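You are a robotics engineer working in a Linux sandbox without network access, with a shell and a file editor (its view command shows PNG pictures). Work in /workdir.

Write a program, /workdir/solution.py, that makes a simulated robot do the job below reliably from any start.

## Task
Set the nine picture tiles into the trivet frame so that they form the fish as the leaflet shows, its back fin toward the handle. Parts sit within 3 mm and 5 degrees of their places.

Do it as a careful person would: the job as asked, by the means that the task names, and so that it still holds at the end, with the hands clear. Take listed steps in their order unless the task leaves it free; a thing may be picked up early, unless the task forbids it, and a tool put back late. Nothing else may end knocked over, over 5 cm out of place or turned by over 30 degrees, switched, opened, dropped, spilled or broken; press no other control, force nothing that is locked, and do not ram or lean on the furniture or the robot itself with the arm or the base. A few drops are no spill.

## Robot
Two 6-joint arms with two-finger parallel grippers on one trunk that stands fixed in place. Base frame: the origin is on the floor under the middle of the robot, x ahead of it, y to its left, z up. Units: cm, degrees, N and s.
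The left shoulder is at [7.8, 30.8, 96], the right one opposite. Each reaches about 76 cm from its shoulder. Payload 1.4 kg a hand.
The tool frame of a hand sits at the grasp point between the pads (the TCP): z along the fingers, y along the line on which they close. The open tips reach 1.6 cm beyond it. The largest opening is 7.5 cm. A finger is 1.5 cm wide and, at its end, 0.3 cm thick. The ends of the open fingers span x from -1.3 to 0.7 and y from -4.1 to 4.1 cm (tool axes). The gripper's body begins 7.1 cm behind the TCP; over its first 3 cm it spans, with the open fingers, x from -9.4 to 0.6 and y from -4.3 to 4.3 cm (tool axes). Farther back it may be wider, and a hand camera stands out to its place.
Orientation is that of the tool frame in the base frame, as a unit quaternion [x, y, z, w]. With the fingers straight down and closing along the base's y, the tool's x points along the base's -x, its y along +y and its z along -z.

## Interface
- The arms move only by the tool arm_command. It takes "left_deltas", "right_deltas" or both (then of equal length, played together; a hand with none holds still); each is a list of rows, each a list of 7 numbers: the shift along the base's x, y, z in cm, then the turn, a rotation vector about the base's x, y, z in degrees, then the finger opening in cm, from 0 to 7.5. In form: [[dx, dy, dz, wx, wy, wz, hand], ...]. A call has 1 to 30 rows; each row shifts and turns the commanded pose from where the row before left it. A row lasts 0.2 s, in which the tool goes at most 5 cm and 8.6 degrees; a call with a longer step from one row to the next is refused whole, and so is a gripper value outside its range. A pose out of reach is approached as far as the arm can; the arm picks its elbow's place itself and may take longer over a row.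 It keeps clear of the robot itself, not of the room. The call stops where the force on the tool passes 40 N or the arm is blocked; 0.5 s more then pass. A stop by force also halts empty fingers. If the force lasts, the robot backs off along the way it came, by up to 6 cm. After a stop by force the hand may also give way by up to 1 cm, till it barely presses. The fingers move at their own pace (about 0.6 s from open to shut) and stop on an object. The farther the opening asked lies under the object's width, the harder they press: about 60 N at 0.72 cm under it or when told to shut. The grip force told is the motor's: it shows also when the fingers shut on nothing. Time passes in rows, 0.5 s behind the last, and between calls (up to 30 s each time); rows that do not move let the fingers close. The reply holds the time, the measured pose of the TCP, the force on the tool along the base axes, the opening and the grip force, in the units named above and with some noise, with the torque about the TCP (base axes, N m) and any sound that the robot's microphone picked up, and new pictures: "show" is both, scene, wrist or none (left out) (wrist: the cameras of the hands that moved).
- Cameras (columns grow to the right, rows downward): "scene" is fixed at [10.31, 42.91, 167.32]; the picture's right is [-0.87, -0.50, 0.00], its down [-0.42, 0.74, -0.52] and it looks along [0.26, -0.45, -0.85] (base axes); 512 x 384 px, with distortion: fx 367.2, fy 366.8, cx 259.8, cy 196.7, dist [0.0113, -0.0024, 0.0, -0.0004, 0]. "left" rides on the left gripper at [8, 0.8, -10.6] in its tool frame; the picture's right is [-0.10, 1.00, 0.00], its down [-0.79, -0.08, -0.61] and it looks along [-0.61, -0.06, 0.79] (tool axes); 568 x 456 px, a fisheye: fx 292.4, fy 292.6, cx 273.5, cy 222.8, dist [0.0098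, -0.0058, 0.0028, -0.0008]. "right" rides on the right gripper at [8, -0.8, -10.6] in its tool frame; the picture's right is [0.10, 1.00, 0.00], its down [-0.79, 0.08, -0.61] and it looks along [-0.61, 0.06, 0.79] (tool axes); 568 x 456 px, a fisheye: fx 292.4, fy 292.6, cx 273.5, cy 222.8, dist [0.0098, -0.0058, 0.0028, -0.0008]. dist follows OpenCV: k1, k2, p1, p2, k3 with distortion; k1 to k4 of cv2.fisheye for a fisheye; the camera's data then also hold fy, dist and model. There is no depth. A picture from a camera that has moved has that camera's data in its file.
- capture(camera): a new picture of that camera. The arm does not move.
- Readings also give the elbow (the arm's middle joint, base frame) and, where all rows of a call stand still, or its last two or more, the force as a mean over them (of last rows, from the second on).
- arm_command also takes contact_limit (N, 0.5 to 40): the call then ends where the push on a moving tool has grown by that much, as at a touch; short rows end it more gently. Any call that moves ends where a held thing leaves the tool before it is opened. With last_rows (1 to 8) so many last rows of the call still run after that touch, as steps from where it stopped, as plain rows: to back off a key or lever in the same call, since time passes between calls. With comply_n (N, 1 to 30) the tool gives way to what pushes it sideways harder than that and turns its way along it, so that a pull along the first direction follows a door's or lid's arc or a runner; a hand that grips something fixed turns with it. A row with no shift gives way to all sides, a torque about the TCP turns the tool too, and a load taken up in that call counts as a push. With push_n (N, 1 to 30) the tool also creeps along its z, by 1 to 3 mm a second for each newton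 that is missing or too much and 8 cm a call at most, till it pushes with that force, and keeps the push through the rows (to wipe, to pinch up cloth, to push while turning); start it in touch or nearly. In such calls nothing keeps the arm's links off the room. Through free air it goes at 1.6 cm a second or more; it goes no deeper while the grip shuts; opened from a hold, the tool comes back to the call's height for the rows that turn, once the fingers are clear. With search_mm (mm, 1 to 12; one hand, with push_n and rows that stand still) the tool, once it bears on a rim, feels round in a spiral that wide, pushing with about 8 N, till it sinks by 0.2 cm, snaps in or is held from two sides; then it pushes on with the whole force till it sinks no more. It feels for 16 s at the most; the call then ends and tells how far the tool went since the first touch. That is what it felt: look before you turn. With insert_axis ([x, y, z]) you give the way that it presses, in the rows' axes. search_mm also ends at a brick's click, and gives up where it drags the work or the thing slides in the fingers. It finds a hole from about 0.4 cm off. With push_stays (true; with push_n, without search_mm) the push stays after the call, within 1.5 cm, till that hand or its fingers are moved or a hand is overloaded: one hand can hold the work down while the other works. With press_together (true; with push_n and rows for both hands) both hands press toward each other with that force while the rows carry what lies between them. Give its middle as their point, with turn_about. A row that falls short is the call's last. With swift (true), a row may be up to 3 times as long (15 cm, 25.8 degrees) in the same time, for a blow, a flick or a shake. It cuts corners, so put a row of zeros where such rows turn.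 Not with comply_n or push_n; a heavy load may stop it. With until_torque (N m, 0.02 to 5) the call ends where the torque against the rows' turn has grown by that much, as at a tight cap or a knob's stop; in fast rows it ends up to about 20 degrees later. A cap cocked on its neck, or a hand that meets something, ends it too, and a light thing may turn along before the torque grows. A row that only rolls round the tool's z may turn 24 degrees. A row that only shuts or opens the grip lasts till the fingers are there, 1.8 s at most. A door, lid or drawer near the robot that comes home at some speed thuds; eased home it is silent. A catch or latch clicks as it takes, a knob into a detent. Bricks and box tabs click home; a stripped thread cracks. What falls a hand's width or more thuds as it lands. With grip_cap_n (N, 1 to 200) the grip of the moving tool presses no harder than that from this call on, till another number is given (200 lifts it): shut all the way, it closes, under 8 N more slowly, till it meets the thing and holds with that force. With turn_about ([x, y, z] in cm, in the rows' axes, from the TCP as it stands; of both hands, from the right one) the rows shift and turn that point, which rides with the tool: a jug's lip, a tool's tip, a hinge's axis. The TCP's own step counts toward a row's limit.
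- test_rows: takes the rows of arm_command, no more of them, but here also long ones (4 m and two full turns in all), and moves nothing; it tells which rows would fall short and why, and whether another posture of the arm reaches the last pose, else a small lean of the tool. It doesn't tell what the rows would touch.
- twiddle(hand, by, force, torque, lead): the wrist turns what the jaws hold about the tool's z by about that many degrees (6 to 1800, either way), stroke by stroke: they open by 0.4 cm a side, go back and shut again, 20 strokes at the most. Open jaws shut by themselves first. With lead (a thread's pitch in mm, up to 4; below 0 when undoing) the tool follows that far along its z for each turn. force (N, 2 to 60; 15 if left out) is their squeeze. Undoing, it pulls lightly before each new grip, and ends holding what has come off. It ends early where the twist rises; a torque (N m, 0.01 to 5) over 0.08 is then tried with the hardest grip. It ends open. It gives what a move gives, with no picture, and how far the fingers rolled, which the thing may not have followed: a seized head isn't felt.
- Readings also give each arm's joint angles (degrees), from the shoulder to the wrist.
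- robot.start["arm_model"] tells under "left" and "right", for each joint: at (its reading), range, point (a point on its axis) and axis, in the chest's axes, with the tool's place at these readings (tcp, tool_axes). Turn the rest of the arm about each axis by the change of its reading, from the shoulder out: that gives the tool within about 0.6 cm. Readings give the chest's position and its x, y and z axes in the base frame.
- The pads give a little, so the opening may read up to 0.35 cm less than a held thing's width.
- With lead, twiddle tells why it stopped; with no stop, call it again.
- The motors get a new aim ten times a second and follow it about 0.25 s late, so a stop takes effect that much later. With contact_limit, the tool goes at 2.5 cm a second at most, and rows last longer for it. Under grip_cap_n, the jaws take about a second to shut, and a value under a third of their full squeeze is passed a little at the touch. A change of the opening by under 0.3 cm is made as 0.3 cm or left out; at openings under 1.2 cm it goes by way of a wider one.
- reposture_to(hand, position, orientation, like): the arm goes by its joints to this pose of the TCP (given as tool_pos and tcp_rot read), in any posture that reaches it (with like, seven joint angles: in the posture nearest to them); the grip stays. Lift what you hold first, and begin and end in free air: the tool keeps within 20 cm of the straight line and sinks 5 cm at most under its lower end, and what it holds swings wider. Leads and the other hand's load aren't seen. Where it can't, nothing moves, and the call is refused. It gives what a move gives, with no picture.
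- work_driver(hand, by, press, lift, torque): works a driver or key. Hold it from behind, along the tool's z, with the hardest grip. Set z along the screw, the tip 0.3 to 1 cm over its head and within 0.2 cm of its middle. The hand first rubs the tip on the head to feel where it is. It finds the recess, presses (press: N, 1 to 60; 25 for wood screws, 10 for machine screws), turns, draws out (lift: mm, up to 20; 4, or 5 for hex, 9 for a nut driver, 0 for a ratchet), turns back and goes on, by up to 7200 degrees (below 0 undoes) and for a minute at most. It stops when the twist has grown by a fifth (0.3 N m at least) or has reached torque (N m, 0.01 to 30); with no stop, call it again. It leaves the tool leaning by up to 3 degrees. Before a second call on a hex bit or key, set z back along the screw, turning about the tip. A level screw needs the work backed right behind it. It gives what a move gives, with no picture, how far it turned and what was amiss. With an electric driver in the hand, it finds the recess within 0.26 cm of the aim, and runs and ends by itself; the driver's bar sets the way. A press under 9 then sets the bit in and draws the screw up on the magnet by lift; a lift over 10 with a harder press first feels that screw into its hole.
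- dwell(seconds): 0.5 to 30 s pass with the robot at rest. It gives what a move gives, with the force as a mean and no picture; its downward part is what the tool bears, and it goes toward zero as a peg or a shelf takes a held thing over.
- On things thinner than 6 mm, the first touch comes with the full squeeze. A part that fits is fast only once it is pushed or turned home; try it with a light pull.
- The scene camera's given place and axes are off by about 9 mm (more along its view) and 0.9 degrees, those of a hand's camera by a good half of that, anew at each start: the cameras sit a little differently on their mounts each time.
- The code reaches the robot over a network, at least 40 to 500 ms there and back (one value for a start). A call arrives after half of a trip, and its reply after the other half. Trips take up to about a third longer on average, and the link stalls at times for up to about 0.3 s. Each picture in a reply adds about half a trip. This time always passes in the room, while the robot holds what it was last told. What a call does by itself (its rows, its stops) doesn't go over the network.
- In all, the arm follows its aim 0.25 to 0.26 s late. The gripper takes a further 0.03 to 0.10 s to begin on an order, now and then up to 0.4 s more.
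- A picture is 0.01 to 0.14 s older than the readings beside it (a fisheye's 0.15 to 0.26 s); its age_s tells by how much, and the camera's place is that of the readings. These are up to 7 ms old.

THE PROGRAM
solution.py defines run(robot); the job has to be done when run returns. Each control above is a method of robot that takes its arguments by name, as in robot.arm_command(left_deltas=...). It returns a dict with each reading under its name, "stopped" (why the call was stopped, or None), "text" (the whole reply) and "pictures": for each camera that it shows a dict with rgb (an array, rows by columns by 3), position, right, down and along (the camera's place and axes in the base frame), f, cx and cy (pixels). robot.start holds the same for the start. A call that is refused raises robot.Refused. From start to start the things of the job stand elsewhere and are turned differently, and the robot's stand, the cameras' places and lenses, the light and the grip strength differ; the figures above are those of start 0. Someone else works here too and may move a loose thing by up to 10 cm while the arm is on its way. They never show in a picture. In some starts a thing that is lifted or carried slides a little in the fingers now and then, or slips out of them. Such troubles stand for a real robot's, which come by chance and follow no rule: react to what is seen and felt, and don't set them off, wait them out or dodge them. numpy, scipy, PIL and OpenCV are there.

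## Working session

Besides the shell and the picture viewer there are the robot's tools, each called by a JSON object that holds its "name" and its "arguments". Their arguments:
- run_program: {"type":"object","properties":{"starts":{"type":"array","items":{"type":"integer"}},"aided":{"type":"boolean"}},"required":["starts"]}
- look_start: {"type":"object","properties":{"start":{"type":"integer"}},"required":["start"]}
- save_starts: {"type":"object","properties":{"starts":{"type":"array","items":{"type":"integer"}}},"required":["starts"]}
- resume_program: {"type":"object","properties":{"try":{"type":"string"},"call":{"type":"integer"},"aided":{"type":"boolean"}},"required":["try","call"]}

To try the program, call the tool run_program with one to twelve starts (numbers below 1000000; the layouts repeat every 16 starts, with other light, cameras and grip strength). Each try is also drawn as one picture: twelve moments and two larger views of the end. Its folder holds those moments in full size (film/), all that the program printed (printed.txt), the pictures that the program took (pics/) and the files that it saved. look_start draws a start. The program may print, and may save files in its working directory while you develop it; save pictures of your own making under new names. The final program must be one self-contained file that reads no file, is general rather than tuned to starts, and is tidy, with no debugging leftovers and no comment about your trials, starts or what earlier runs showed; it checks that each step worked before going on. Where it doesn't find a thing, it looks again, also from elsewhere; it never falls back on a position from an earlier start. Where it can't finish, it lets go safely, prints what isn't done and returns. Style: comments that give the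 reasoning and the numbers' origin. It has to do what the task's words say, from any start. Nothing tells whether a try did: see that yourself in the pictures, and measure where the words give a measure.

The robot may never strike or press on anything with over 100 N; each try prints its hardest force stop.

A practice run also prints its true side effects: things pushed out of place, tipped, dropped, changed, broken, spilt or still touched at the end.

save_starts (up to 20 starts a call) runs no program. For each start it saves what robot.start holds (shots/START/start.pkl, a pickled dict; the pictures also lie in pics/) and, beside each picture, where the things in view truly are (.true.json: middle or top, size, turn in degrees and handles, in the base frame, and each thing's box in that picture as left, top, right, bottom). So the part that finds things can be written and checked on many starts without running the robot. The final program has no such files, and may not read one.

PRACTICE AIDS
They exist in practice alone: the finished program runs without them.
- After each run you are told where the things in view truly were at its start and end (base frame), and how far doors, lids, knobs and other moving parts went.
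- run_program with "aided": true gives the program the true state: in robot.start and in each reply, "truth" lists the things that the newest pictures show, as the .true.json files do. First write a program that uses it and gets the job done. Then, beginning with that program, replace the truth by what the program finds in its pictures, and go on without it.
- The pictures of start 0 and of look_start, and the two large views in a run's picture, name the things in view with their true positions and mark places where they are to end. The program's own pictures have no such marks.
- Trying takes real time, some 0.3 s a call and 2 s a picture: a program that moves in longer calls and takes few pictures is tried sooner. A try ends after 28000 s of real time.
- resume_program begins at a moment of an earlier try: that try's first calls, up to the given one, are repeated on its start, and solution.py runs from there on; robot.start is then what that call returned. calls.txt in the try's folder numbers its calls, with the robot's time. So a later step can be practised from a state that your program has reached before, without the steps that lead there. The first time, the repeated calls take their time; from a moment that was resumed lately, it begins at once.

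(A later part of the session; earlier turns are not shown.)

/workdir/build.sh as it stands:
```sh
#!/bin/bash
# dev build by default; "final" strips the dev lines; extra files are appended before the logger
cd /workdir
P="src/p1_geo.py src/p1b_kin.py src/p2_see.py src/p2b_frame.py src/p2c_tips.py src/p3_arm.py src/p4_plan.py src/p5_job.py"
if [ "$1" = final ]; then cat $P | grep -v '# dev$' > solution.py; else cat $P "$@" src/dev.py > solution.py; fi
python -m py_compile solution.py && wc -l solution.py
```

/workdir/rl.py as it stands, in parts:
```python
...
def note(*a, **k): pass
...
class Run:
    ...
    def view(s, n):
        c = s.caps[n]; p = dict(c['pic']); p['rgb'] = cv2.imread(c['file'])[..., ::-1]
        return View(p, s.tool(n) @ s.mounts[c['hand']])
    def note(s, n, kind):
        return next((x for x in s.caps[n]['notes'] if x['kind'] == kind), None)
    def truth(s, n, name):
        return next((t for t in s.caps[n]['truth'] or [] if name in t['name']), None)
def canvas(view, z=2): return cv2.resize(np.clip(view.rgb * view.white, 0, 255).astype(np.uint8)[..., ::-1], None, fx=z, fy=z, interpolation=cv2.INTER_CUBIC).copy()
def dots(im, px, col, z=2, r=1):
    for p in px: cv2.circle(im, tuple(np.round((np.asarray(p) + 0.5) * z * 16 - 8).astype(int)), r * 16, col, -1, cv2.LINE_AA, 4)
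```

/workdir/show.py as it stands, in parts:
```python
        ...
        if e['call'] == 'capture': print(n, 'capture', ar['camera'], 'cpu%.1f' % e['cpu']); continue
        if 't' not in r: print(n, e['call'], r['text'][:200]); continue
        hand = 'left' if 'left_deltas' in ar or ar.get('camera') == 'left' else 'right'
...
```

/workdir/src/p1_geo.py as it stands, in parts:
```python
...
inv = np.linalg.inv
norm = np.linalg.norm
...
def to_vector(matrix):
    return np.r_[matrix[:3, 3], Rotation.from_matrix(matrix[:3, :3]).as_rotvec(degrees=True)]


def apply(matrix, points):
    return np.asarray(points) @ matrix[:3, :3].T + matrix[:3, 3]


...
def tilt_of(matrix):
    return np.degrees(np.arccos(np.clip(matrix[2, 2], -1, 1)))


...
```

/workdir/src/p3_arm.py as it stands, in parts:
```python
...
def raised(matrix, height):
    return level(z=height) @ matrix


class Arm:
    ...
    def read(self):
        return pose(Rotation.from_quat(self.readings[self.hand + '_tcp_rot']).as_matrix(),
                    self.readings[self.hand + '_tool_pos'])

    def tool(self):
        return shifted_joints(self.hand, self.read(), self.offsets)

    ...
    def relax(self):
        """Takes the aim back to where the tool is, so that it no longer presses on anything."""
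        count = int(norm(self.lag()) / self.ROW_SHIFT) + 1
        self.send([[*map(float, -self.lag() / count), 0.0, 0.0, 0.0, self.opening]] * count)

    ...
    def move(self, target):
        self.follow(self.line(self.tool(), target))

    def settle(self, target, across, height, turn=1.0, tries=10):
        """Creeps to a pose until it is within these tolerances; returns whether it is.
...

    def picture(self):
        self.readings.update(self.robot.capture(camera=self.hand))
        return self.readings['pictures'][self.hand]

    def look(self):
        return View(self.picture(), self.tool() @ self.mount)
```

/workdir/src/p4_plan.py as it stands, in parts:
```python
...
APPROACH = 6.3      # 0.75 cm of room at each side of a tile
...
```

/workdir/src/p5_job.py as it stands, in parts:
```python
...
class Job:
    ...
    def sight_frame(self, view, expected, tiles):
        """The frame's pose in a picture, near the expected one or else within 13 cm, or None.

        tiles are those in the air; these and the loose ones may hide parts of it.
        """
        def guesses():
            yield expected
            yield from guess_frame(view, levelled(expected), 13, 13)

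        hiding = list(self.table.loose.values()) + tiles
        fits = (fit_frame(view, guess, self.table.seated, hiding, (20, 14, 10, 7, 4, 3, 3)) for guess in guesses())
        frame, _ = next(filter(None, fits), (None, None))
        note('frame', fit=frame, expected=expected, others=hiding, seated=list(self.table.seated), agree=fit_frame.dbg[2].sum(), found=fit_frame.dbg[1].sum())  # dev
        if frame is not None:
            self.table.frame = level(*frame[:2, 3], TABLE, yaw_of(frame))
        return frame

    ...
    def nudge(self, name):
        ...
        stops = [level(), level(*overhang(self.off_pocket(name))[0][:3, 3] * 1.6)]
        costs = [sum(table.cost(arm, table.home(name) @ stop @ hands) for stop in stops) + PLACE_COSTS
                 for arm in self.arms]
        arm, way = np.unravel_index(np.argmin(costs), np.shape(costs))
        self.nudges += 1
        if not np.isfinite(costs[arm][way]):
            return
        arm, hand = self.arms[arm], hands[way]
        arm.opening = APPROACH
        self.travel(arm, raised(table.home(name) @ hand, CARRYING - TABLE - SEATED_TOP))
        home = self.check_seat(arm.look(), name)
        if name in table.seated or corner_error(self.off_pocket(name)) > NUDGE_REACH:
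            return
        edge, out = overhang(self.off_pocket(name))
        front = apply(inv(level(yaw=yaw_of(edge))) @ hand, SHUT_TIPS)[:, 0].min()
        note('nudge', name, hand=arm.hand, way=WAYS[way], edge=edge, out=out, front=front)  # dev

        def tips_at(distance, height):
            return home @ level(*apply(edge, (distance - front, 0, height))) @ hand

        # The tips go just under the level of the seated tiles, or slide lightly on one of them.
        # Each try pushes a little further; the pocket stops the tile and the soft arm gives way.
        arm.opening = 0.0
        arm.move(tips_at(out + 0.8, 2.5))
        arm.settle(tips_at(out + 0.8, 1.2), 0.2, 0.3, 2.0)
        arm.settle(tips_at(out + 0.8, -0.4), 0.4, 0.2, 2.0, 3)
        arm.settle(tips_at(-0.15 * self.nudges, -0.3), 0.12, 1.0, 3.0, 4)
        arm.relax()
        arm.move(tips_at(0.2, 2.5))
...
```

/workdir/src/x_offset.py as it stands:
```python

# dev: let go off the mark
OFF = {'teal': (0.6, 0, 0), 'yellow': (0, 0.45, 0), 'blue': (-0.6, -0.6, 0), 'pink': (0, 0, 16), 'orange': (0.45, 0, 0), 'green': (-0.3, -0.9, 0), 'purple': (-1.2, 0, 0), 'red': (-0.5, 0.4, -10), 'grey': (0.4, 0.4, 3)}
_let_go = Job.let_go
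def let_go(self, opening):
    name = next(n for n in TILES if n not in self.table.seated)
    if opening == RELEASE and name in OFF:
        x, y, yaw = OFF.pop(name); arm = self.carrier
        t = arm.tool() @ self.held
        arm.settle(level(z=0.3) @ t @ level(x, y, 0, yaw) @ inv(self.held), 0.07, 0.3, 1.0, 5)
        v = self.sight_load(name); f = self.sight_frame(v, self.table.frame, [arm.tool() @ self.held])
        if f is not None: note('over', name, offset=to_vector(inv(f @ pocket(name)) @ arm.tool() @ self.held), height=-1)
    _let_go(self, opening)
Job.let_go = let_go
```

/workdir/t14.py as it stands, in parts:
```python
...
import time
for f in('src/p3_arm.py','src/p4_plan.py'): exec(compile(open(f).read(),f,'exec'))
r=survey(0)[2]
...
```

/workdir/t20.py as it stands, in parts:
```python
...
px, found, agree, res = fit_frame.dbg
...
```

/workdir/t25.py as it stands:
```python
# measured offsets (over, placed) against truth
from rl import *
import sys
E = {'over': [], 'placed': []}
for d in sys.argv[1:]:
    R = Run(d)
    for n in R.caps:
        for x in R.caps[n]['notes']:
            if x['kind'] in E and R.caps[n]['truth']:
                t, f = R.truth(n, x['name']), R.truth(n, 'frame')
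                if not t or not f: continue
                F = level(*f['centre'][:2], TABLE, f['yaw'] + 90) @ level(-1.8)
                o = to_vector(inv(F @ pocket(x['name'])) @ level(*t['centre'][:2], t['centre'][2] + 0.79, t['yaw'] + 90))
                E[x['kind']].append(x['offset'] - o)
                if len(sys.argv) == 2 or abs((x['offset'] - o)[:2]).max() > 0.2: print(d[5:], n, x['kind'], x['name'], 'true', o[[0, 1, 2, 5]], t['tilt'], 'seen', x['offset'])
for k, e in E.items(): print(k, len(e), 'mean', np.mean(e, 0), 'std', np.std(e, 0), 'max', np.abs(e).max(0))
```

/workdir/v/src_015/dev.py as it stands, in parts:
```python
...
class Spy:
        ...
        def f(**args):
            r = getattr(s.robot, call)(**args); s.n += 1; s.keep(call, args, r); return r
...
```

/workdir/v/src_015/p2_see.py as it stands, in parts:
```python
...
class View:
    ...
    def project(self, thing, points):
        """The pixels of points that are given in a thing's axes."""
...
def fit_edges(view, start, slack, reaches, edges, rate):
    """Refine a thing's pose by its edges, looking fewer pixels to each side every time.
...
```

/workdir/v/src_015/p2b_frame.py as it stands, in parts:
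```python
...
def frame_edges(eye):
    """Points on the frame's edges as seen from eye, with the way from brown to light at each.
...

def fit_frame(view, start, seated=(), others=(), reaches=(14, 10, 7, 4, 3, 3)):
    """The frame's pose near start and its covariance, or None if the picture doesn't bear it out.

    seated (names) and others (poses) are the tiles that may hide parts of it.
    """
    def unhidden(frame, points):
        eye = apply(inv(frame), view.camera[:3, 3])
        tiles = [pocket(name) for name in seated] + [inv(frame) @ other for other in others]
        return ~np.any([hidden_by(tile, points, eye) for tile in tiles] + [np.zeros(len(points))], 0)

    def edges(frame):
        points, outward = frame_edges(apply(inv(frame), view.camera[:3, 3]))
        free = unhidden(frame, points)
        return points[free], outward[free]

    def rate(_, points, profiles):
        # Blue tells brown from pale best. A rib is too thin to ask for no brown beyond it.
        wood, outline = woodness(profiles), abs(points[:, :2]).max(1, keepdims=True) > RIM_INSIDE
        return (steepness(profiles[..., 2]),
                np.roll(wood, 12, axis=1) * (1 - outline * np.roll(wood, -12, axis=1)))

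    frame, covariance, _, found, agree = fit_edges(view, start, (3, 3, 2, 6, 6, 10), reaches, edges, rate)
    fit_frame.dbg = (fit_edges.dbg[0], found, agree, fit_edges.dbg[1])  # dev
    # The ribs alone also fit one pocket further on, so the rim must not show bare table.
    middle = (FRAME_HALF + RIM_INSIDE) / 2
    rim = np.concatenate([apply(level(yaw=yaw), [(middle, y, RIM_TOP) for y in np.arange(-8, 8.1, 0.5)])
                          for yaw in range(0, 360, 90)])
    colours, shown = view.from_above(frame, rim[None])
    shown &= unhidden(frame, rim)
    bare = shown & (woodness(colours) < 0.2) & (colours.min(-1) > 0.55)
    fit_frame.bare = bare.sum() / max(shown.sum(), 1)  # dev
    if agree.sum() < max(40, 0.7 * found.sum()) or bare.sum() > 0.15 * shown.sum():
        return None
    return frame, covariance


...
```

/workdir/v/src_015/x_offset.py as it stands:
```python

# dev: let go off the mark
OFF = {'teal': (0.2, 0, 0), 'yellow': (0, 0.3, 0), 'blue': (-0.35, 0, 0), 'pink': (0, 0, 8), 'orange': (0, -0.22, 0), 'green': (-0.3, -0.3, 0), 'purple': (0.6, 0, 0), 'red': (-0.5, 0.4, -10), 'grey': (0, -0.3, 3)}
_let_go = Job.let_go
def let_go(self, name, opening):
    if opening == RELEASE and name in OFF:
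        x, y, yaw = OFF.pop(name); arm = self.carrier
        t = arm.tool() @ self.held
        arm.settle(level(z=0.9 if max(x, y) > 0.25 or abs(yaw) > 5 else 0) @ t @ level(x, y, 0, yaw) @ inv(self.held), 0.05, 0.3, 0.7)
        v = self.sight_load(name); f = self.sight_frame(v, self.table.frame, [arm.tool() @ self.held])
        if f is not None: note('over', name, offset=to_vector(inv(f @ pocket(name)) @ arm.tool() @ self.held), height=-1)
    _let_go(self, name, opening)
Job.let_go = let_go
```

```bash
cd /workdir && python - <<'EOF'
p='src/p3_arm.py'; s=open(p).read()
s=s.replace('''    def picture(self):
        self.readings.update(self.robot.capture(camera=self.hand))
''','''    def picture(self):
        """A picture at rest: the arm still swings when a move returns, and pictures are 0.2 s old."""
        for _ in range(4):
            before = self.read()
            self.readings.update(self.robot.dwell(seconds=0.5))
            if norm((self.read() - before)[:3, 3]) < 0.15:
                break
        self.readings.update(self.robot.capture(camera=self.hand))
''')
open(p,'w').write(s)

p='src/p2b_frame.py'; s=open(p).read()
s=s.replace('''def fit_frame(view, start, seated=(), others=(), reaches=(14, 10, 7, 4, 3, 3)):
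    """The frame's pose near start and its covariance, or None if the picture doesn't bear it out.

    seated (names) and others (poses) are the tiles that may hide parts of it.
    """''','''def fit_frame(view, start, seated=(), others=(), slack=6.0, reaches=(14, 10, 7, 4, 3, 3)):
    """The frame's pose near start and its covariance, or None if the picture doesn't bear it out.

    seated (names) and others (poses) are the tiles that may hide parts of it.
    slack: how many degrees it may seem tilted, because the camera's pose is off.
    """''')
s=s.replace("fit_edges(view, start, (3, 3, 2, 6, 6, 10), reaches, edges, rate)","fit_edges(view, start, (3, 3, slack / 3, slack, slack, 10),\n                                                   reaches, edges, rate)")
s=s.replace("    if agree.sum() < max(40, 0.7 * found.sum()) or bare.sum() > 0.15 * shown.sum():\n","    if agree.sum() < max(40, 0.7 * found.sum()) or bare.sum() > 0.15 * shown.sum() or tilt_of(frame) > 2 * slack:\n")
open(p,'w').write(s)

p='src/p5_job.py'; s=open(p).read()
s=s.replace("fit_frame(view, guess, self.table.seated, hiding, (20, 14, 10, 7, 4, 3, 3))","fit_frame(view, guess, self.table.seated, hiding, 2.0, (20, 14, 10, 7, 4, 3, 3))")
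a=s.index("        # The tips go just under the level"); b=s.index("        arm.opening = APPROACH\n        arm.move(raised(home @ hand")
s=s[:a]+'''        # The tips go down to just under the level of the seated tiles. If they land on one,
        # they must only rest on it: friction holds back a soft arm that presses.
        arm.opening = 0.0
        arm.move(tips_at(out + 0.8, 2.5))
        arm.settle(tips_at(out + 0.8, 1.0), 0.2, 0.3, 2.0)
        arm.move(tips_at(out + 0.8, -0.3))
        arm.relax()
        height = (arm.tool() - tips_at(out + 0.8, 0))[2, 3] + 0.05
        # Each try pushes a little further; the pocket stops the tile and the arm gives way.
        for distance in (out + 0.2, -0.15 * self.nudges):
            arm.settle(tips_at(distance, height), 0.1, 0.2, 3.0, 4)
        arm.move(tips_at(0.2, 2.5))
'''+s[b:]
open(p,'w').write(s)

s=open('show.py').read()
s=s.replace("        if 't' not in r:","        if e['call'] == 'dwell':\n            if 'D' in sys.argv: print(n, 'dwell', r['left_tool_pos'], r['right_tool_pos'])\n            continue\n        if 't' not in r:")
open('show.py','w').write(s)
EOF
cat > t28.py <<'EOF'
# refit the frame at every close view with the present code
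from rl import *
import sys
for d in sys.argv[1:]:
    R=Run(d); D=[]
    for n,c in R.caps.items():
        for x in c['notes']:
            if x['kind']=='frame':
                v=R.view(n); r=fit_frame(v,x['expected'],x['seated'],x['others'],2.0,(20,14,10,7,4,3,3))
                ch=None if r is None or x['fit'] is None else to_vector(inv(x['fit'])@r[0])
                if ch is None or norm(ch[:3])>0.08: print(d,n,'old',None if x['fit'] is None else to_vector(x['fit']),'new',None if r is None else to_vector(r[0]),fit_frame.dbg[2].sum(),fit_frame.dbg[1].sum())
                else: D.append(ch)
    print(len(D),np.std(D,0))
EOF
export OMP_NUM_THREADS=1 OPENBLAS_NUM_THREADS=1; python t28.py runs/016_start2; cat t20.py; python t20.py runs/016_start2 357
```

```text
runs/016_start2 249 old [45.88 -7.85 73.91 -1.02  2.98  2.11] new None 118 186
runs/016_start2 251 old [47.5  -6.95 75.31  0.77 -2.39  0.84] new [48.13 -6.99 75.45  0.   -0.07  2.04] 343 346
runs/016_start2 357 old [ 47.94  -6.92  75.47  -1.41 -10.25   4.94] new None 111 126
109 [0.   0.   0.   0.   0.01 0.  ]
from rl import *
import sys
R = Run(sys.argv[1]); n = int(sys.argv[2]); v = R.view(n); f = R.note(n, 'frame')
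fit = fit_frame(v, f['expected'], f['seated'], f['others'], (20, 14, 10, 7, 4, 3, 3) if len(sys.argv) > 3 else (8, 5, 3, 3))
px, found, agree, res = fit_frame.dbg
im = canvas(v); dots(im, px[agree], (0, 255, 0)); dots(im, px[found & ~agree], (0, 0, 255))
cv2.imwrite('v/a.png', im); print(found.sum(), agree.sum(), np.percentile(res[found], (50, 75, 90)))Traceback (most recent call last):
  File "/workdir/t20.py", line 4, in <module>
    fit = fit_frame(v, f['expected'], f['seated'], f['others'], (20, 14, 10, 7, 4, 3, 3) if len(sys.argv) > 3 else (8, 5, 3, 3))
  File "/workdir/src/p2b_frame.py", line 80, in fit_frame
    frame, covariance, _, found, agree = fit_edges(view, start, (3, 3, slack / 3, slack, slack, 10),
                                                                       ~~~~~~^~~
TypeError: unsupported operand type(s) for /: 'tuple' and 'int'
```

```bash
cd /workdir && cat > t20.py <<'EOF'
from rl import *
import sys
R = Run(sys.argv[1]); n = int(sys.argv[2]); v = R.view(n); f = R.note(n, 'frame')
fit = fit_frame(v, f['expected'], f['seated'], f['others'], 2.0, (20, 14, 10, 7, 4, 3, 3) if len(sys.argv) < 4 else (8, 5, 3, 3))
px, found, agree, res = fit_frame.dbg
im = canvas(v); dots(im, px[agree], (0, 255, 0)); dots(im, px[found & ~agree], (0, 0, 255))
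dots(im, v.project(f['expected'], frame_edges(apply(inv(f['expected']), v.camera[:3,3]))[0]), (255,0,0))
cv2.imwrite('v/a.png', im); print(found.sum(), agree.sum(), np.percentile(res[found], (50, 75, 90)), None if fit is None else to_vector(fit[0]), to_vector(f['expected']))
EOF
python t20.py runs/016_start2 357
```

```text
126 111 [0.24 0.52 1.17] None [47.83 -7.5  75.    0.    0.    2.63]
```

View /workdir/v/a.png

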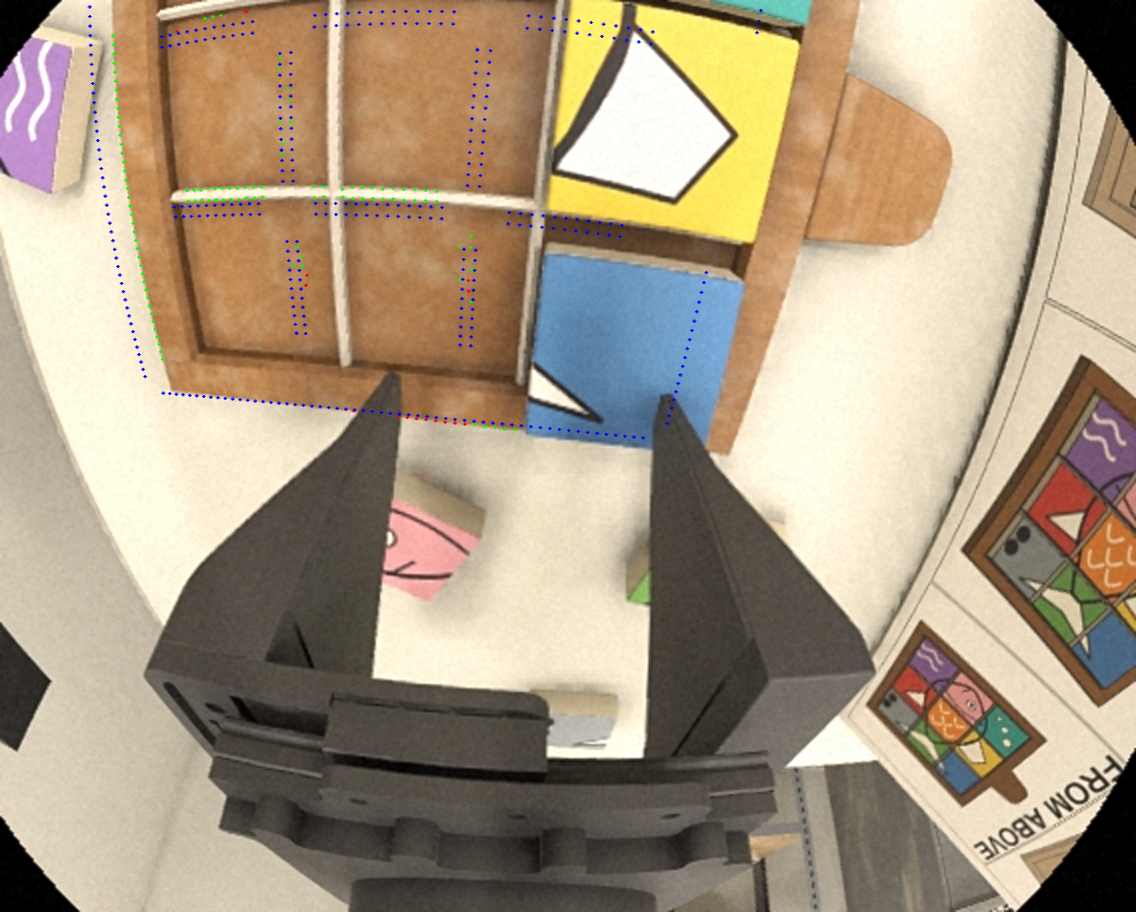

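```bash
cd /workdir && python - <<'EOF'
s=open('src/x_offset.py').read()
import re
s=re.sub(r"OFF = .*", "OFF = {'yellow': (0, 0.45, 0), 'pink': (0.48, 0, 0), 'orange': (0.45, 0.45, 0), 'green': (0.1, 0.1, 12), 'purple': (0.9, 0, 0), 'red': (0.3, 0.3, -7), 'grey': (0.0, 0.9, 3)}", s)
open('src/x_offset.py','w').write(s)
EOF
./build.sh src/x_offset.py
```

```text
1474 solution.py
```

{"name": "run_program", "arguments": {"starts": [3], "aided": true}}

```text
start 3: the program ran to its end; ended at 637 s after 642 calls; force stops 0; side effects: none; picture: runs/017_start3/film.png
truly, at the start (base frame, cm): teal picture tile middle [49.1, -27.2, 75.7], turned -137.0 degrees; yellow picture tile middle [66.0, 21.4, 75.7], turned 89.0 degrees; blue picture tile middle [41.2, 12.3, 75.7], turned -163.0 degrees; pink picture tile middle [48.7, -37.7, 75.7], turned 93.0 degrees; orange picture tile middle [44.0, 34.7, 75.7], turned -46.0 degrees; green picture tile middle [57.7, -31.4, 75.7], turned -16.0 degrees; purple picture tile middle [35.2, -22.1, 75.7], turned 138.0 degrees; red picture tile middle [35.7, 27.0, 75.7], turned -98.0 degrees; grey picture tile middle [31.5, -8.3, 75.7], turned 87.0 degrees; trivet frame middle [47.8, -3.0, 75.8], turned -90.0 degrees; leaflet middle [73.5, -12.6, 88.3], turned -92.0 degrees
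truly, at the end (base frame, cm): teal picture tile middle [51.7, 2.0, 76.7], turned -91.0 degrees; yellow picture tile middle [51.6, -3.2, 76.7], turned -91.0 degrees; blue picture tile middle [51.5, -8.5, 76.7], turned -91.0 degrees; pink picture tile middle [46.5, 2.1, 76.7], turned -92.0 degrees; orange picture tile middle [46.4, -3.1, 76.7], turned -92.0 degrees; green picture tile middle [46.3, -8.3, 76.7], turned -91.0 degrees; purple picture tile middle [41.4, 2.3, 76.7], turned -92.0 degrees; red picture tile middle [41.2, -2.9, 76.7], turned -91.0 degrees; grey picture tile middle [41.1, -8.2, 76.7], turned -92.0 degrees; mould yoke middle [41.5, 52.0, 77.3], turned 0.0 degrees; mould yoke middle [48.0, 52.0, 77.3], turned 0.0 degrees; plaster mould half middle [57.1, 52.0, 80.2], turned 90.0 degrees; clamp bar middle [34.0, 70.0, 75.8], turned -90.0 degrees; trivet frame middle [48.2, -3.1, 75.8], turned -92.0 degrees
truly, parts that move: spares box back clip turns from 0 (shut) to 120 (open) degrees: 0 at the start, 0 to 0 on the way, 0 at the end
Setting the yellow tile: the right hand was stopped: stopped in row 1 (right hand): the held thing left the tool; the commanded pose is now the measured one.
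All nine tiles are seated.
```

```bash
cd /workdir && python show.py runs/017_start3 0 700 | grep -E "over .*height=-1|placed|nudge|plan|gripped|stopped" | cut -c1-200; python t25.py runs/017_start3 | grep -v placed| cut -c1-200
```

```text
    plan teal hand=right way=(0, 25, 0.0) spot=None
    gripped teal miss=[ 0.1  -0.07  0.04 -0.08 -0.05 -0.36] opening=4.68
    placed teal offset=[-0.08  0.    0.02 -0.78  0.29 -0.66] sits=True why=[ 0.06  0.1  15.88]
    plan yellow hand=left way=(180, 40, 0.0) spot=[ 44.8  -18.76  76.5  105.  ]
    gripped yellow miss=[-0.    0.12  0.03 -0.05 -0.09 -0.22] opening=4.68
    plan yellow hand=right way=(0, 20, 0.0) spot=None
    gripped yellow miss=[-0.05 -0.01 -0.04  0.04 -0.14 -0.17] opening=4.68
102 r t118.2 1 [ 0.01  0.    0.78 -0.    0.   -0.  ] 4.1 -> [ 45.26 -18.6   80.71] op 4.08 0.1 F [ 0.9 -0.3 -0.2] stopped in row 1 (right hand): the held thing left the tool; the commanded pose is now
    plan yellow hand=right way=(180, 0, 0.0) spot=[ 44.8  -18.76  76.5  -75.  ]
    gripped yellow miss=[ 0.06 -0.1   0.08  0.03  0.22  0.73] opening=4.72
    plan yellow hand=right way=(90, 20, 0.0) spot=None
    gripped yellow miss=[-0.06 -0.11  0.02  0.03 -0.26  0.23] opening=4.68
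    over yellow offset=[ 0.04  0.42  0.86 -0.52 -0.22 -0.19] height=-1
    placed yellow offset=[ 0.03  0.26  0.27  6.5  -0.28 -0.77] sits=False why=[ 0.55  0.97 15.62]
    placed yellow offset=[-0.08  0.27  0.34  6.12  0.42 -0.75] sits=False why=[ 0.62  0.75 16.54]
    nudge yellow hand=right way=(0, 25, 0.0) edge=[-0.12  2.38  0.   90.  ] out=0.45 front=-0.35
    placed yellow offset=[-0.06  0.17  0.32  5.93  0.31  0.04] sits=False why=[ 0.58  0.63 16.98]
    placed yellow offset=[-0.08  0.17  0.33  5.92  0.42  0.04] sits=False why=[ 0.59  0.67 16.52]
    nudge yellow hand=right way=(0, 25, 0.0) edge=[ 0.01  2.38  0.   90.  ] out=0.32 front=-0.35
    placed yellow offset=[ 0.05 -0.06 -0.03  0.21 -0.36  0.29] sits=True why=[-0.01  0.08 16.87]
    plan blue hand=right way=(90, 25, 0.0) spot=None
    gripped blue miss=[ 0.04  0.03  0.12 -0.24  0.12 -0.27] opening=4.72
    placed blue offset=[ 0.04 -0.25  0.04  0.44  1.03  0.58] sits=True why=[ 0.1   0.25 15.66]
    plan pink hand=right way=(90, 20, 0.0) spot=None
    gripped pink miss=[-0.11 -0.15  0.11  0.09  0.16 -0.16] opening=4.72
    over pink offset=[ 0.3   0.23  1.46  0.36 -0.04 -0.02] height=-1
    placed pink offset=[ 0.15  0.11  0.22 -0.73 -6.41  1.54] sits=False why=[ 0.52  0.83 15.39]
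    placed pink offset=[ 0.21 -0.01  0.2   0.39 -6.3   1.24] sits=False why=[ 0.47  0.75 17.05]
    nudge pink hand=left way=(0, 20, 0.0) edge=[ 2.38 -0.24  0.    0.  ] out=0.41 front=-0.17
    placed pink offset=[-0.01 -0.01 -0.07  0.36 -0.16  0.14] sits=True why=[-0.05  0.1  17.55]
    plan orange hand=left way=(0, 15, 0.0) spot=None
    gripped orange miss=[ 0.11  0.07 -0.14 -0.16  0.18  0.25] opening=4.72
    over orange offset=[ 0.36  0.35  1.17 -0.12  0.25  0.52] height=-1
    placed orange offset=[ 0.44  0.37  0.47  0.05 -0.06  0.89] sits=False why=[ 0.47  1.   17.16]
    placed orange offset=[0.38 0.35 0.53 0.12 0.23 0.91] sits=False why=[ 0.54  1.05 16.94]
    nudge orange hand=right way=(0, 20, 0.0) edge=[ 2.38 -0.17  0.    0.  ] out=0.41 front=-0.17
    placed orange offset=[-0.08  0.18  0.28  6.16  0.18 -0.9 ] sits=False why=[ 0.55  0.55 17.13]
    placed orange offset=[-0.06  0.18  0.27  6.29  0.27 -0.83] sits=False why=[ 0.55  0.5  16.89]
    nudge orange hand=right way=(0, 15, 0.0) edge=[-0.17  2.38  0.   90.  ] out=0.36 front=-0.35
    placed orange offset=[-0.01 -0.07 -0.06 -0.   -0.2   0.01] sits=True why=[-0.05  0.08 17.04]
    plan green hand=right way=(270, 15, 0.0) spot=[ 47.8  -27.76  76.5  180.  ]
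    gripped green miss=[-0.03 -0.11  0.09 -0.13  0.24  0.  ] opening=4.72
    plan green hand=right way=(90, 0, 0.0) spot=None
    gripped green miss=[-0.14 -0.11  0.13  0.09 -0.07  0.1 ] opening=4.72
    placed green offset=[ 0.01 -0.01 -0.05  0.14  0.81 -0.09] sits=True why=[-0.01  0.06 16.23]
    plan purple hand=right way=(90, 5, 0.0) spot=None
    gripped purple miss=[-0.13 -0.11 -0.01 -0.07 -0.09  0.26] opening=4.72
    over purple offset=[ 0.32  0.07  0.97 -0.15  0.92  0.43] height=-1
    placed purple offset=[ 0.07 -0.   -0.07  0.45 -0.67 -0.35] sits=True why=[-0.03  0.11 15.94]
    plan red hand=left way=(0, 10, 0.0) spot=None
    gripped red miss=[-0.02  0.02 -0.07 -0.18  0.04 -0.18] opening=4.72
    over red offset=[ 0.07  0.22  0.87 -0.16  0.12 -6.93] height=-1
    placed red offset=[-0.02  0.12  0.37  5.5  -0.94 -6.26] sits=False why=[ 0.62  0.84 17.28]
    placed red offset=[ 0.18  0.04  0.33  5.92 -0.95 -5.37] sits=False why=[ 0.61  0.62 17.14]
    nudge red hand=right way=(90, 0, 0.0) edge=[2.38 1.66 0.   0.  ] out=0.42 front=-0.35
    placed red offset=[ 0.04 -0.01 -0.04 -0.09 -0.48 -0.11] sits=True why=[-0.02  0.05 17.19]
    plan grey hand=left way=(180, 0, 0.0) spot=[29.8  -6.76 76.5  90.  ]
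    gripped grey miss=[-0.09 -0.21 -0.08  0.3  -0.25 -0.28] opening=4.72
    plan grey hand=right way=(0, 0, 0.0) spot=None
    gripped grey miss=[-0.04  0.07 -0.01  0.   -0.05 -0.61] opening=4.72
    over grey offset=[-0.21  0.38  0.99  0.7   0.66  2.82] height=-1
    placed grey offset=[-0.11  0.23  0.34  6.23  0.01  2.08] sits=False why=[ 0.6   0.45 16.18]
    placed grey offset=[-0.13  0.23  0.36  6.11  0.41  2.07] sits=False why=[ 0.62  0.43 17.29]
    nudge grey hand=right way=(0, 0, 0.0) edge=[ 0.39  2.38  0.   90.  ] out=0.46 front=-0.35
    placed grey offset=[-0.03  0.01 -0.04 -0.6  -0.44 -0.2 ] sits=True why=[ 0.    0.05 17.97]
    placed teal offset=[-0.41 -0.42  0.39 -0.35  0.98  0.31] sits=True why=[ 0.44  0.12 33.  ]
    placed yellow offset=[-0.23 -0.2   0.21  0.04 -0.17  0.63] sits=True why=[ 0.22  0.12 30.43]
    placed blue offset=[-0.07 -0.09  0.07  0.1  -0.33  0.22] sits=True why=[ 0.08  0.08 28.59]
    placed pink offset=[-0.12 -0.14  0.07 -0.32 -0.66 -0.6 ] sits=True why=[ 0.11  0.11 30.25]
    placed orange offset=[-0.07 -0.08  0.07 -0.21 -0.09 -0.33] sits=True why=[ 0.08  0.05 27.43]
    placed green offset=[-0.18 -0.11  0.23 -0.46  0.76  0.25] sits=True why=[ 0.28  0.05 25.38]
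    placed purple offset=[ 0.01  0.03 -0.02 -0.44  0.02 -0.7 ] sits=True why=[-0.    0.06 28.22]
    placed red offset=[-0.07 -0.04  0.    0.37 -0.39  0.03] sits=True why=[ 0.04  0.08 25.17]
    placed grey offset=[-0.01  0.   -0.1  -0.49 -1.89 -0.92] sits=True why=[-0.01  0.1  22.92]
017_start3 51 over teal true [-0.02 -0.12  0.79  0.  ] 1 seen [ 0.05 -0.14  0.71 -0.02  0.12 -0.11]
017_start3 54 over teal true [-0.02 -0.12  0.79  0.  ] 1 seen [-0.02 -0.14  0.77 -0.1   0.29 -0.39]
017_start3 58 over teal true [0.08 0.08 0.79 0.  ] 1 seen [ 0.11  0.04  0.68  0.35 -0.29  0.07]
017_start3 154 over yellow true [-0.02  0.    0.59  0.  ] 1 seen [ 0.   -0.01  0.61 -0.29 -0.01  0.1 ]
017_start3 161 over yellow true [-0.02  0.4   0.89  0.  ] 1 seen [ 0.04  0.42  0.86 -0.52 -0.22 -0.19]
017_start3 229 over blue true [-0.12  0.12  0.79  0.  ] 1 seen [-0.06  0.03  0.7  -0.05 -0.51 -0.22]
017_start3 267 over pink true [-0.4  -0.22  0.69  0.  ] 1 seen [-0.41 -0.15  0.6  -0.33  0.52 -0.  ]
017_start3 273 over pink true [-0.1  -0.02  1.19  0.  ] 1 seen [-0.11  0.1   1.12  0.1   0.26  0.09]
017_start3 277 over pink true [0.3  0.18 1.49 0.  ] 1 seen [ 0.3   0.23  1.46  0.36 -0.04 -0.02]
017_start3 329 over orange true [0.1  0.   0.89 0.  ] 0 seen [ 0.11 -0.06  0.9  -0.08 -0.13 -0.21]
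017_start3 333 over orange true [0.   0.1  0.79 0.  ] 0 seen [-0.01  0.    0.81 -0.11  0.24  0.2 ]
017_start3 337 over orange true [0.4  0.4  1.19 1.  ] 0 seen [ 0.36  0.35  1.17 -0.12  0.25  0.52]
017_start3 426 over green true [-0.2   0.02  0.99  0.  ] 1 seen [-0.02  0.03  0.85  0.09 -0.94 -0.44]
017_start3 460 over purple true [-0.18 -0.02  0.99  0.  ] 1 seen [-0.11 -0.02  0.97 -0.41 -0.08 -0.16]
017_start3 464 over purple true [-0.18  0.08  0.89  1.  ] 0 seen [-0.1   0.04  0.8  -0.15  0.07  0.33]
017_start3 471 over purple true [0.32 0.08 0.99 1.  ] 1 seen [ 0.32  0.07  0.97 -0.15  0.92  0.43]
017_start3 505 over red true [ 0.22 -0.04  0.89  1.  ] 1 seen [ 0.    0.08  0.86 -0.5  -0.09 -0.29]
017_start3 510 over red true [ 0.31  0.07  0.89 -5.  ] 1 seen [ 0.07  0.22  0.87 -0.16  0.12 -6.93]
017_start3 586 over grey true [ 0.11 -0.32  1.09  1.  ] 1 seen [-0.04 -0.2   0.95  0.42 -0.09  0.03]
017_start3 594 over grey true [ 0.1  -0.02  1.09  1.  ] 1 seen [ 0.02  0.15  0.99 -0.15  0.08  0.17]
017_start3 602 over grey true [ 0.1  -0.02  1.19  1.  ] 1 seen [-0.02  0.18  1.27 -0.89 -0.26 -0.19]
017_start3 607 over grey true [ 0.01 -0.23  0.89  1.  ] 2 seen [-0.13 -0.05  0.91  0.27  0.12 -0.04]
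017_start3 614 over grey true [-0.11  0.27  1.09  4.  ] 2 seen [-0.21  0.38  0.99  0.7   0.66  2.82]
over 23 mean [-0.02  0.04 -0.05 -0.08  0.04 -0.5 ] std [0.1  0.09 0.06 0.34 0.37 0.55] max [0.25 0.21 0.14 0.89 0.94 1.93]
```

View /workdir/runs/017_start3/film.png

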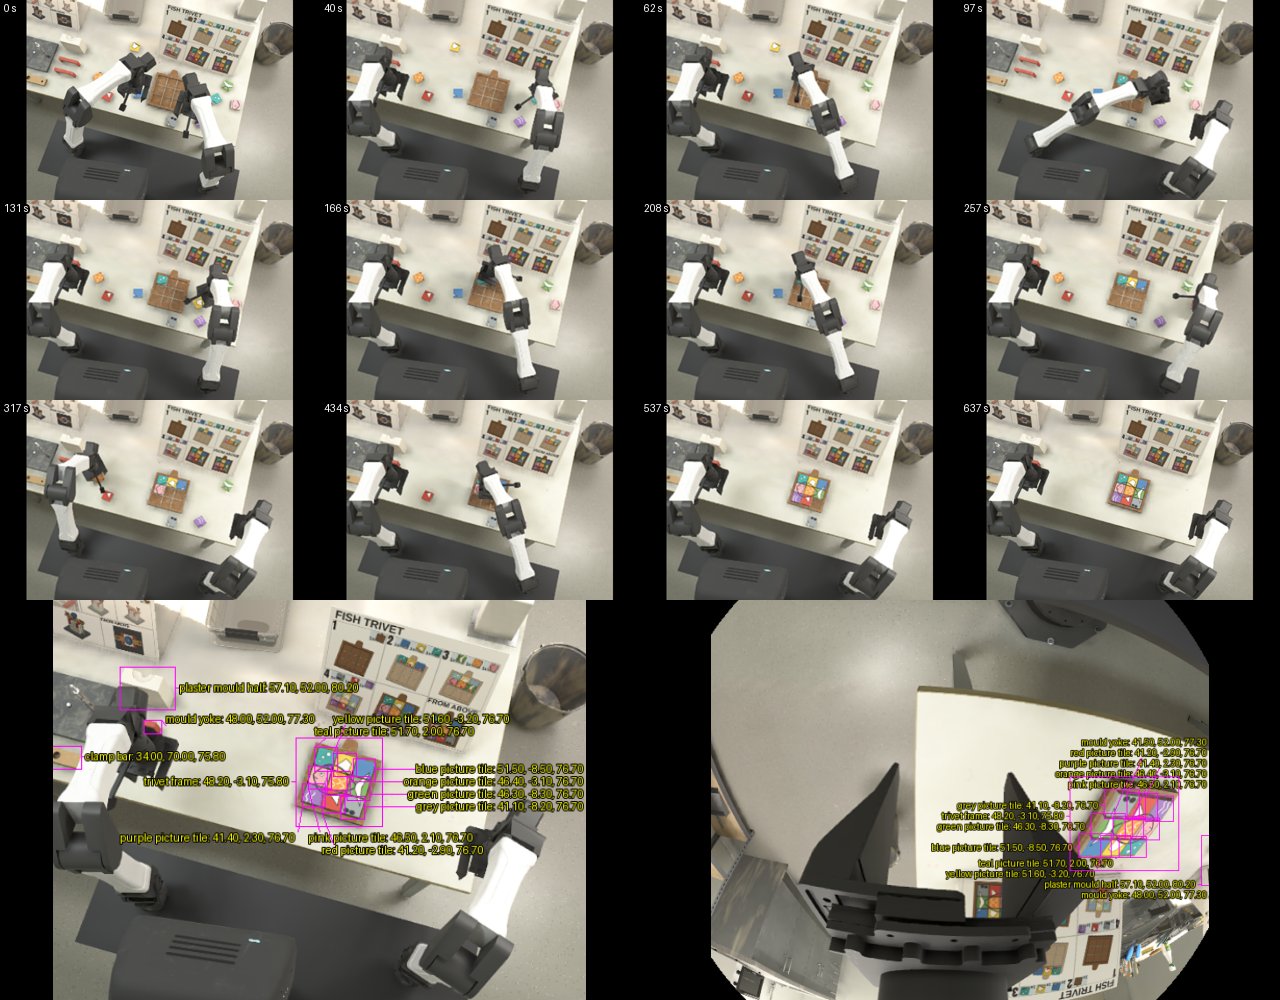

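```bash
cd /workdir && cp -r src v/src_017 && python show.py runs/017_start3 88 125 | grep -v "tile=None" | cut -c1-230; python - <<'EOF'
from rl import *
R=Run('runs/017_start3')
for n,c in R.caps.items():
    if 85<n<125: print(n, R.truth(n,'yellow'))
print([e['reply']['text'][-500:] for e in R.L if e['kind']=='call' and e['n']==102])
EOF
```

```text
88 l t101.2 1 [-0.    0.    0.95 -0.   -0.   -0.  ] 6.3 -> [ 43.96 -20.6   83.03] op 6.28 0.1 F [-2.8  2.6 -0.9] 
89 l t105.4 18 [-14.66  58.43  10.76  23.47  29.87  75.89] 6.3 -> [29.21 37.61 94.51] op 6.28 0.0 F [ 2.1  0.  -0.8] 
90 r t109.3 16 [ 18.08  19.01 -12.71  12.66  -9.62 105.28] 6.3 -> [ 45.46 -19.73  81.63] op 6.28 0.0 F [-3.8 -0.2  0. ] 
92 capture right cpu23.1
    tile yellow match=0.97 tile=[ 44.74 -18.09  76.94 104.99] expected=[ 44.8  -18.76  76.5  105.  ]
93 r t111.3 1 [-0.18  0.82 -2.35  0.1   0.35  0.15] 6.3 -> [ 45.41 -18.8   79.37] op 6.28 0.0 F [-1.4 -0.6  1.5] 
95 capture right cpu23.2
    tile yellow match=0.97 tile=[ 44.84 -18.05  76.93 104.93] expected=[ 44.74 -18.09  76.94 104.99]
96 r t113.3 1 [-0.02  0.11 -1.76 -0.06  0.01 -0.23] 6.3 -> [ 45.25 -18.71  77.63] op 6.28 0.1 F [ 0.2 -0.2  0.7] 
97 r t114.0 1 [ 0.09  0.01 -0.21 -0.04 -0.09 -0.27] 6.3 -> [ 45.33 -18.62  77.35] op 6.28 0.0 F [-1.6 -0.7 -0.1] 
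99 capture right cpu23.3
    tile yellow match=0.97 tile=[ 44.84 -17.99  76.92 104.87] expected=[ 44.84 -18.05  76.93 104.93]
100 r t116.9 2 [0. 0. 0. 0. 0. 0.] 4.1 -> [ 45.38 -18.6   77.37] op 4.68 58.8 F [-1.  -0.4  0.2] 
    gripped yellow miss=[-0.05 -0.01 -0.04  0.04 -0.14 -0.17] opening=4.68
101 r t117.9 2 [ 0.06  0.02  4.03  0.   -0.    0.  ] 4.1 -> [ 45.19 -18.68  80.65] op 3.68 0.1 F [ 0.8 -0.3 -1.2] 
102 r t118.2 1 [ 0.01  0.    0.78 -0.    0.   -0.  ] 4.1 -> [ 45.26 -18.6   80.71] op 4.08 0.1 F [ 0.9 -0.3 -0.2] stopped in row 1 (right hand): the held thing left the tool; the commanded pose is now the measured one
103 r t119.2 2 [0. 0. 0. 0. 0. 0.] 5.6 -> [ 45.24 -18.68  80.67] op 5.6 0.1 F [ 0.4  0.1 -0.4] 
104 r t120.0 1 [ 0.01  0.    0.76  0.   -0.   -0.  ] 5.6 -> [ 45.17 -18.64  81.07] op 5.6 0.1 F [ 0.6  0.8 -0.2] 
105 r t122.9 12 [ -1.69  -0.8   11.95  -3.47   0.16 -85.23] 5.6 -> [ 43.47 -19.42  93.08] op 5.6 0.2 F [-1.1  0.4 -1.7] 
107 capture right cpu23.4
    frame  expected=[45.81 -2.27 75.    1.16] agree=396 found=458
    tile yellow match=0.93 tile=[ 44.   -18.73  76.97 127.33] expected=[ 44.74 -18.38  76.5    0.  ]
    tile green match=0.75 tile=[ 57.61 -30.58  76.93  75.48] expected=[ 44.74 -18.38  76.5    0.  ]
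    tile grey match=0.84 tile=[ 30.98  -7.97  76.78 179.28] expected=[ 44.74 -18.38  76.5    0.  ]
    plan yellow hand=right way=(180, 0, 0.0) spot=[ 44.8  -18.76  76.5  -75.  ]
108 r t130.9 11 [  0.92   0.07 -11.86   4.93  12.32 -72.89] 6.3 -> [ 44.48 -19.39  81.7 ] op 6.32 0.0 F [1.7 1.8 0.1] 
110 capture right cpu27.5
    tile yellow match=0.92 tile=[ 44.09 -18.75  76.91 127.11] expected=[ 44.   -18.73  76.5  127.33]
111 r t132.8 1 [ 0.01  0.01 -2.58  0.68  0.37 -0.48] 6.3 -> [ 44.48 -19.36  79.09] op 6.32 0.1 F [0.  0.  0.8] 
113 capture right cpu27.6
    tile yellow match=0.93 tile=[ 44.12 -18.7   76.91 127.18] expected=[ 44.09 -18.75  76.91 127.11]
114 r t134.8 1 [-0.02  0.02 -1.69  0.13 -0.26  0.13] 6.3 -> [ 44.54 -19.36  77.36] op 6.32 0.0 F [ 4.1  0.5 -1.7] 
115 r t135.6 1 [-0.06  0.01 -0.16 -0.11 -0.11  0.21] 6.3 -> [ 44.5  -19.27  77.28] op 6.32 0.2 F [0.1 0.7 0.6] 
116 r t136.3 1 [-0.03 -0.05 -0.11 -0.11 -0.11  0.1 ] 6.3 -> [ 44.48 -19.16  77.15] op 6.32 0.1 F [ 3.2  1.  -0.3] 
118 capture right cpu27.7
    tile yellow match=0.94 tile=[ 44.14 -18.62  76.91 127.66] expected=[ 44.12 -18.7   76.91 127.18]
119 r t138.9 2 [0. 0. 0. 0. 0. 0.] 4.1 -> [ 44.36 -19.27  77.04] op 4.72 57.8 F [-0.8  0.5  0.4] 
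    gripped yellow miss=[ 0.06 -0.1   0.08  0.03  0.22  0.73] opening=4.72
120 r t139.9 2 [ 0.07  0.01  4.17  0.   -0.    0.  ] 4.1 -> [ 44.2  -19.3   80.66] op 4.72 57.5 F [ 0.4 -0.8 -1.8] 
121 r t140.7 1 [ 0.01  0.    0.57 -0.    0.    0.  ] 4.1 -> [ 44.2  -19.36  81.14] op 4.72 57.5 F [-0.4  1.  -0.9] 
122 r t145.2 20 [  1.06   0.59   0.21  -1.28   1.76 157.32] 4.1 -> [ 45.28 -18.92  81.56] op 4.72 58.2 F [ 3.2  1.4 -1.2] 
123 r t146.2 2 [-0.09  0.12 -4.8   0.02 -1.34  0.39] 4.1 -> [ 45.32 -18.65  77.27] op 4.72 58.6 F [-0.3 -0.7  2.8] 
124 r t146.9 1 [-0.13 -0.04  0.11  0.    0.    0.  ] 4.1 -> [ 45.31 -18.63  77.31] op 4.72 57.2 F [0.7 1.4 0.8] 
125 r t148.1 2 [0. 0. 0. 0. 0. 0.] 6.3 -> [ 45.31 -18.62  77.32] op 6.32 0.1 F [ 0.1 -0.2  0.8] 
92 {'name': 'yellow picture tile', 'centre': [45.1, -18.9, 75.7], 'size': [4.8, 4.8, 1.5], 'yaw': 13.0, 'tilt': 0, 'foot_top_z': [75.0, 76.5]}
95 {'name': 'yellow picture tile', 'centre': [45.1, -18.9, 75.7], 'size': [4.8, 4.8, 1.5], 'yaw': 13.0, 'tilt': 0, 'foot_top_z': [75.0, 76.5]}
99 {'name': 'yellow picture tile', 'centre': [45.1, -18.9, 75.7], 'size': [4.8, 4.8, 1.5], 'yaw': 13.0, 'tilt': 0, 'foot_top_z': [75.0, 76.5]}
107 {'name': 'yellow picture tile', 'centre': [44.4, -19.3, 75.7], 'size': [4.8, 4.8, 1.5], 'yaw': 36.0, 'tilt': 0, 'foot_top_z': [75.0, 76.5]}
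110 {'name': 'yellow picture tile', 'centre': [44.4, -19.3, 75.7], 'size': [4.8, 4.8, 1.5], 'yaw': 36.0, 'tilt': 0, 'foot_top_z': [75.0, 76.5]}
113 {'name': 'yellow picture tile', 'centre': [44.4, -19.3, 75.7], 'size': [4.8, 4.8, 1.5], 'yaw': 36.0, 'tilt': 0, 'foot_top_z': [75.0, 76.5]}
118 {'name': 'yellow picture tile', 'centre': [44.4, -19.3, 75.7], 'size': [4.8, 4.8, 1.5], 'yaw': 36.0, 'tilt': 0, 'foot_top_z': [75.0, 76.5]}
["9, -0.131, -0.102]\nright_ft_force: [0.9, -0.3, -0.2]\nright_wrist_torque: [0.02, -0.02, 0.04]\nright_opening: 4.08\nright_grip_force: 0.1\nright_joint angles: [14.3, 38.2, 0.0, 92.6, 49.5, 70.8, -92.2]\nright_elbow: [23.81, -25.49, 116.7]\nright joints allow a turn about the tool's z of: [220.0, -20.0]\nchest position: [0.0, 0.01, 96.01]\nchest axes: [[1.0, 0.0, 0.0], [0.0, 1.0, 0.0], [0.0, 0.0, 1.0]]\nstopped in row 1 (right hand): the held thing left the tool; the commanded pose is now the measured one"]
```

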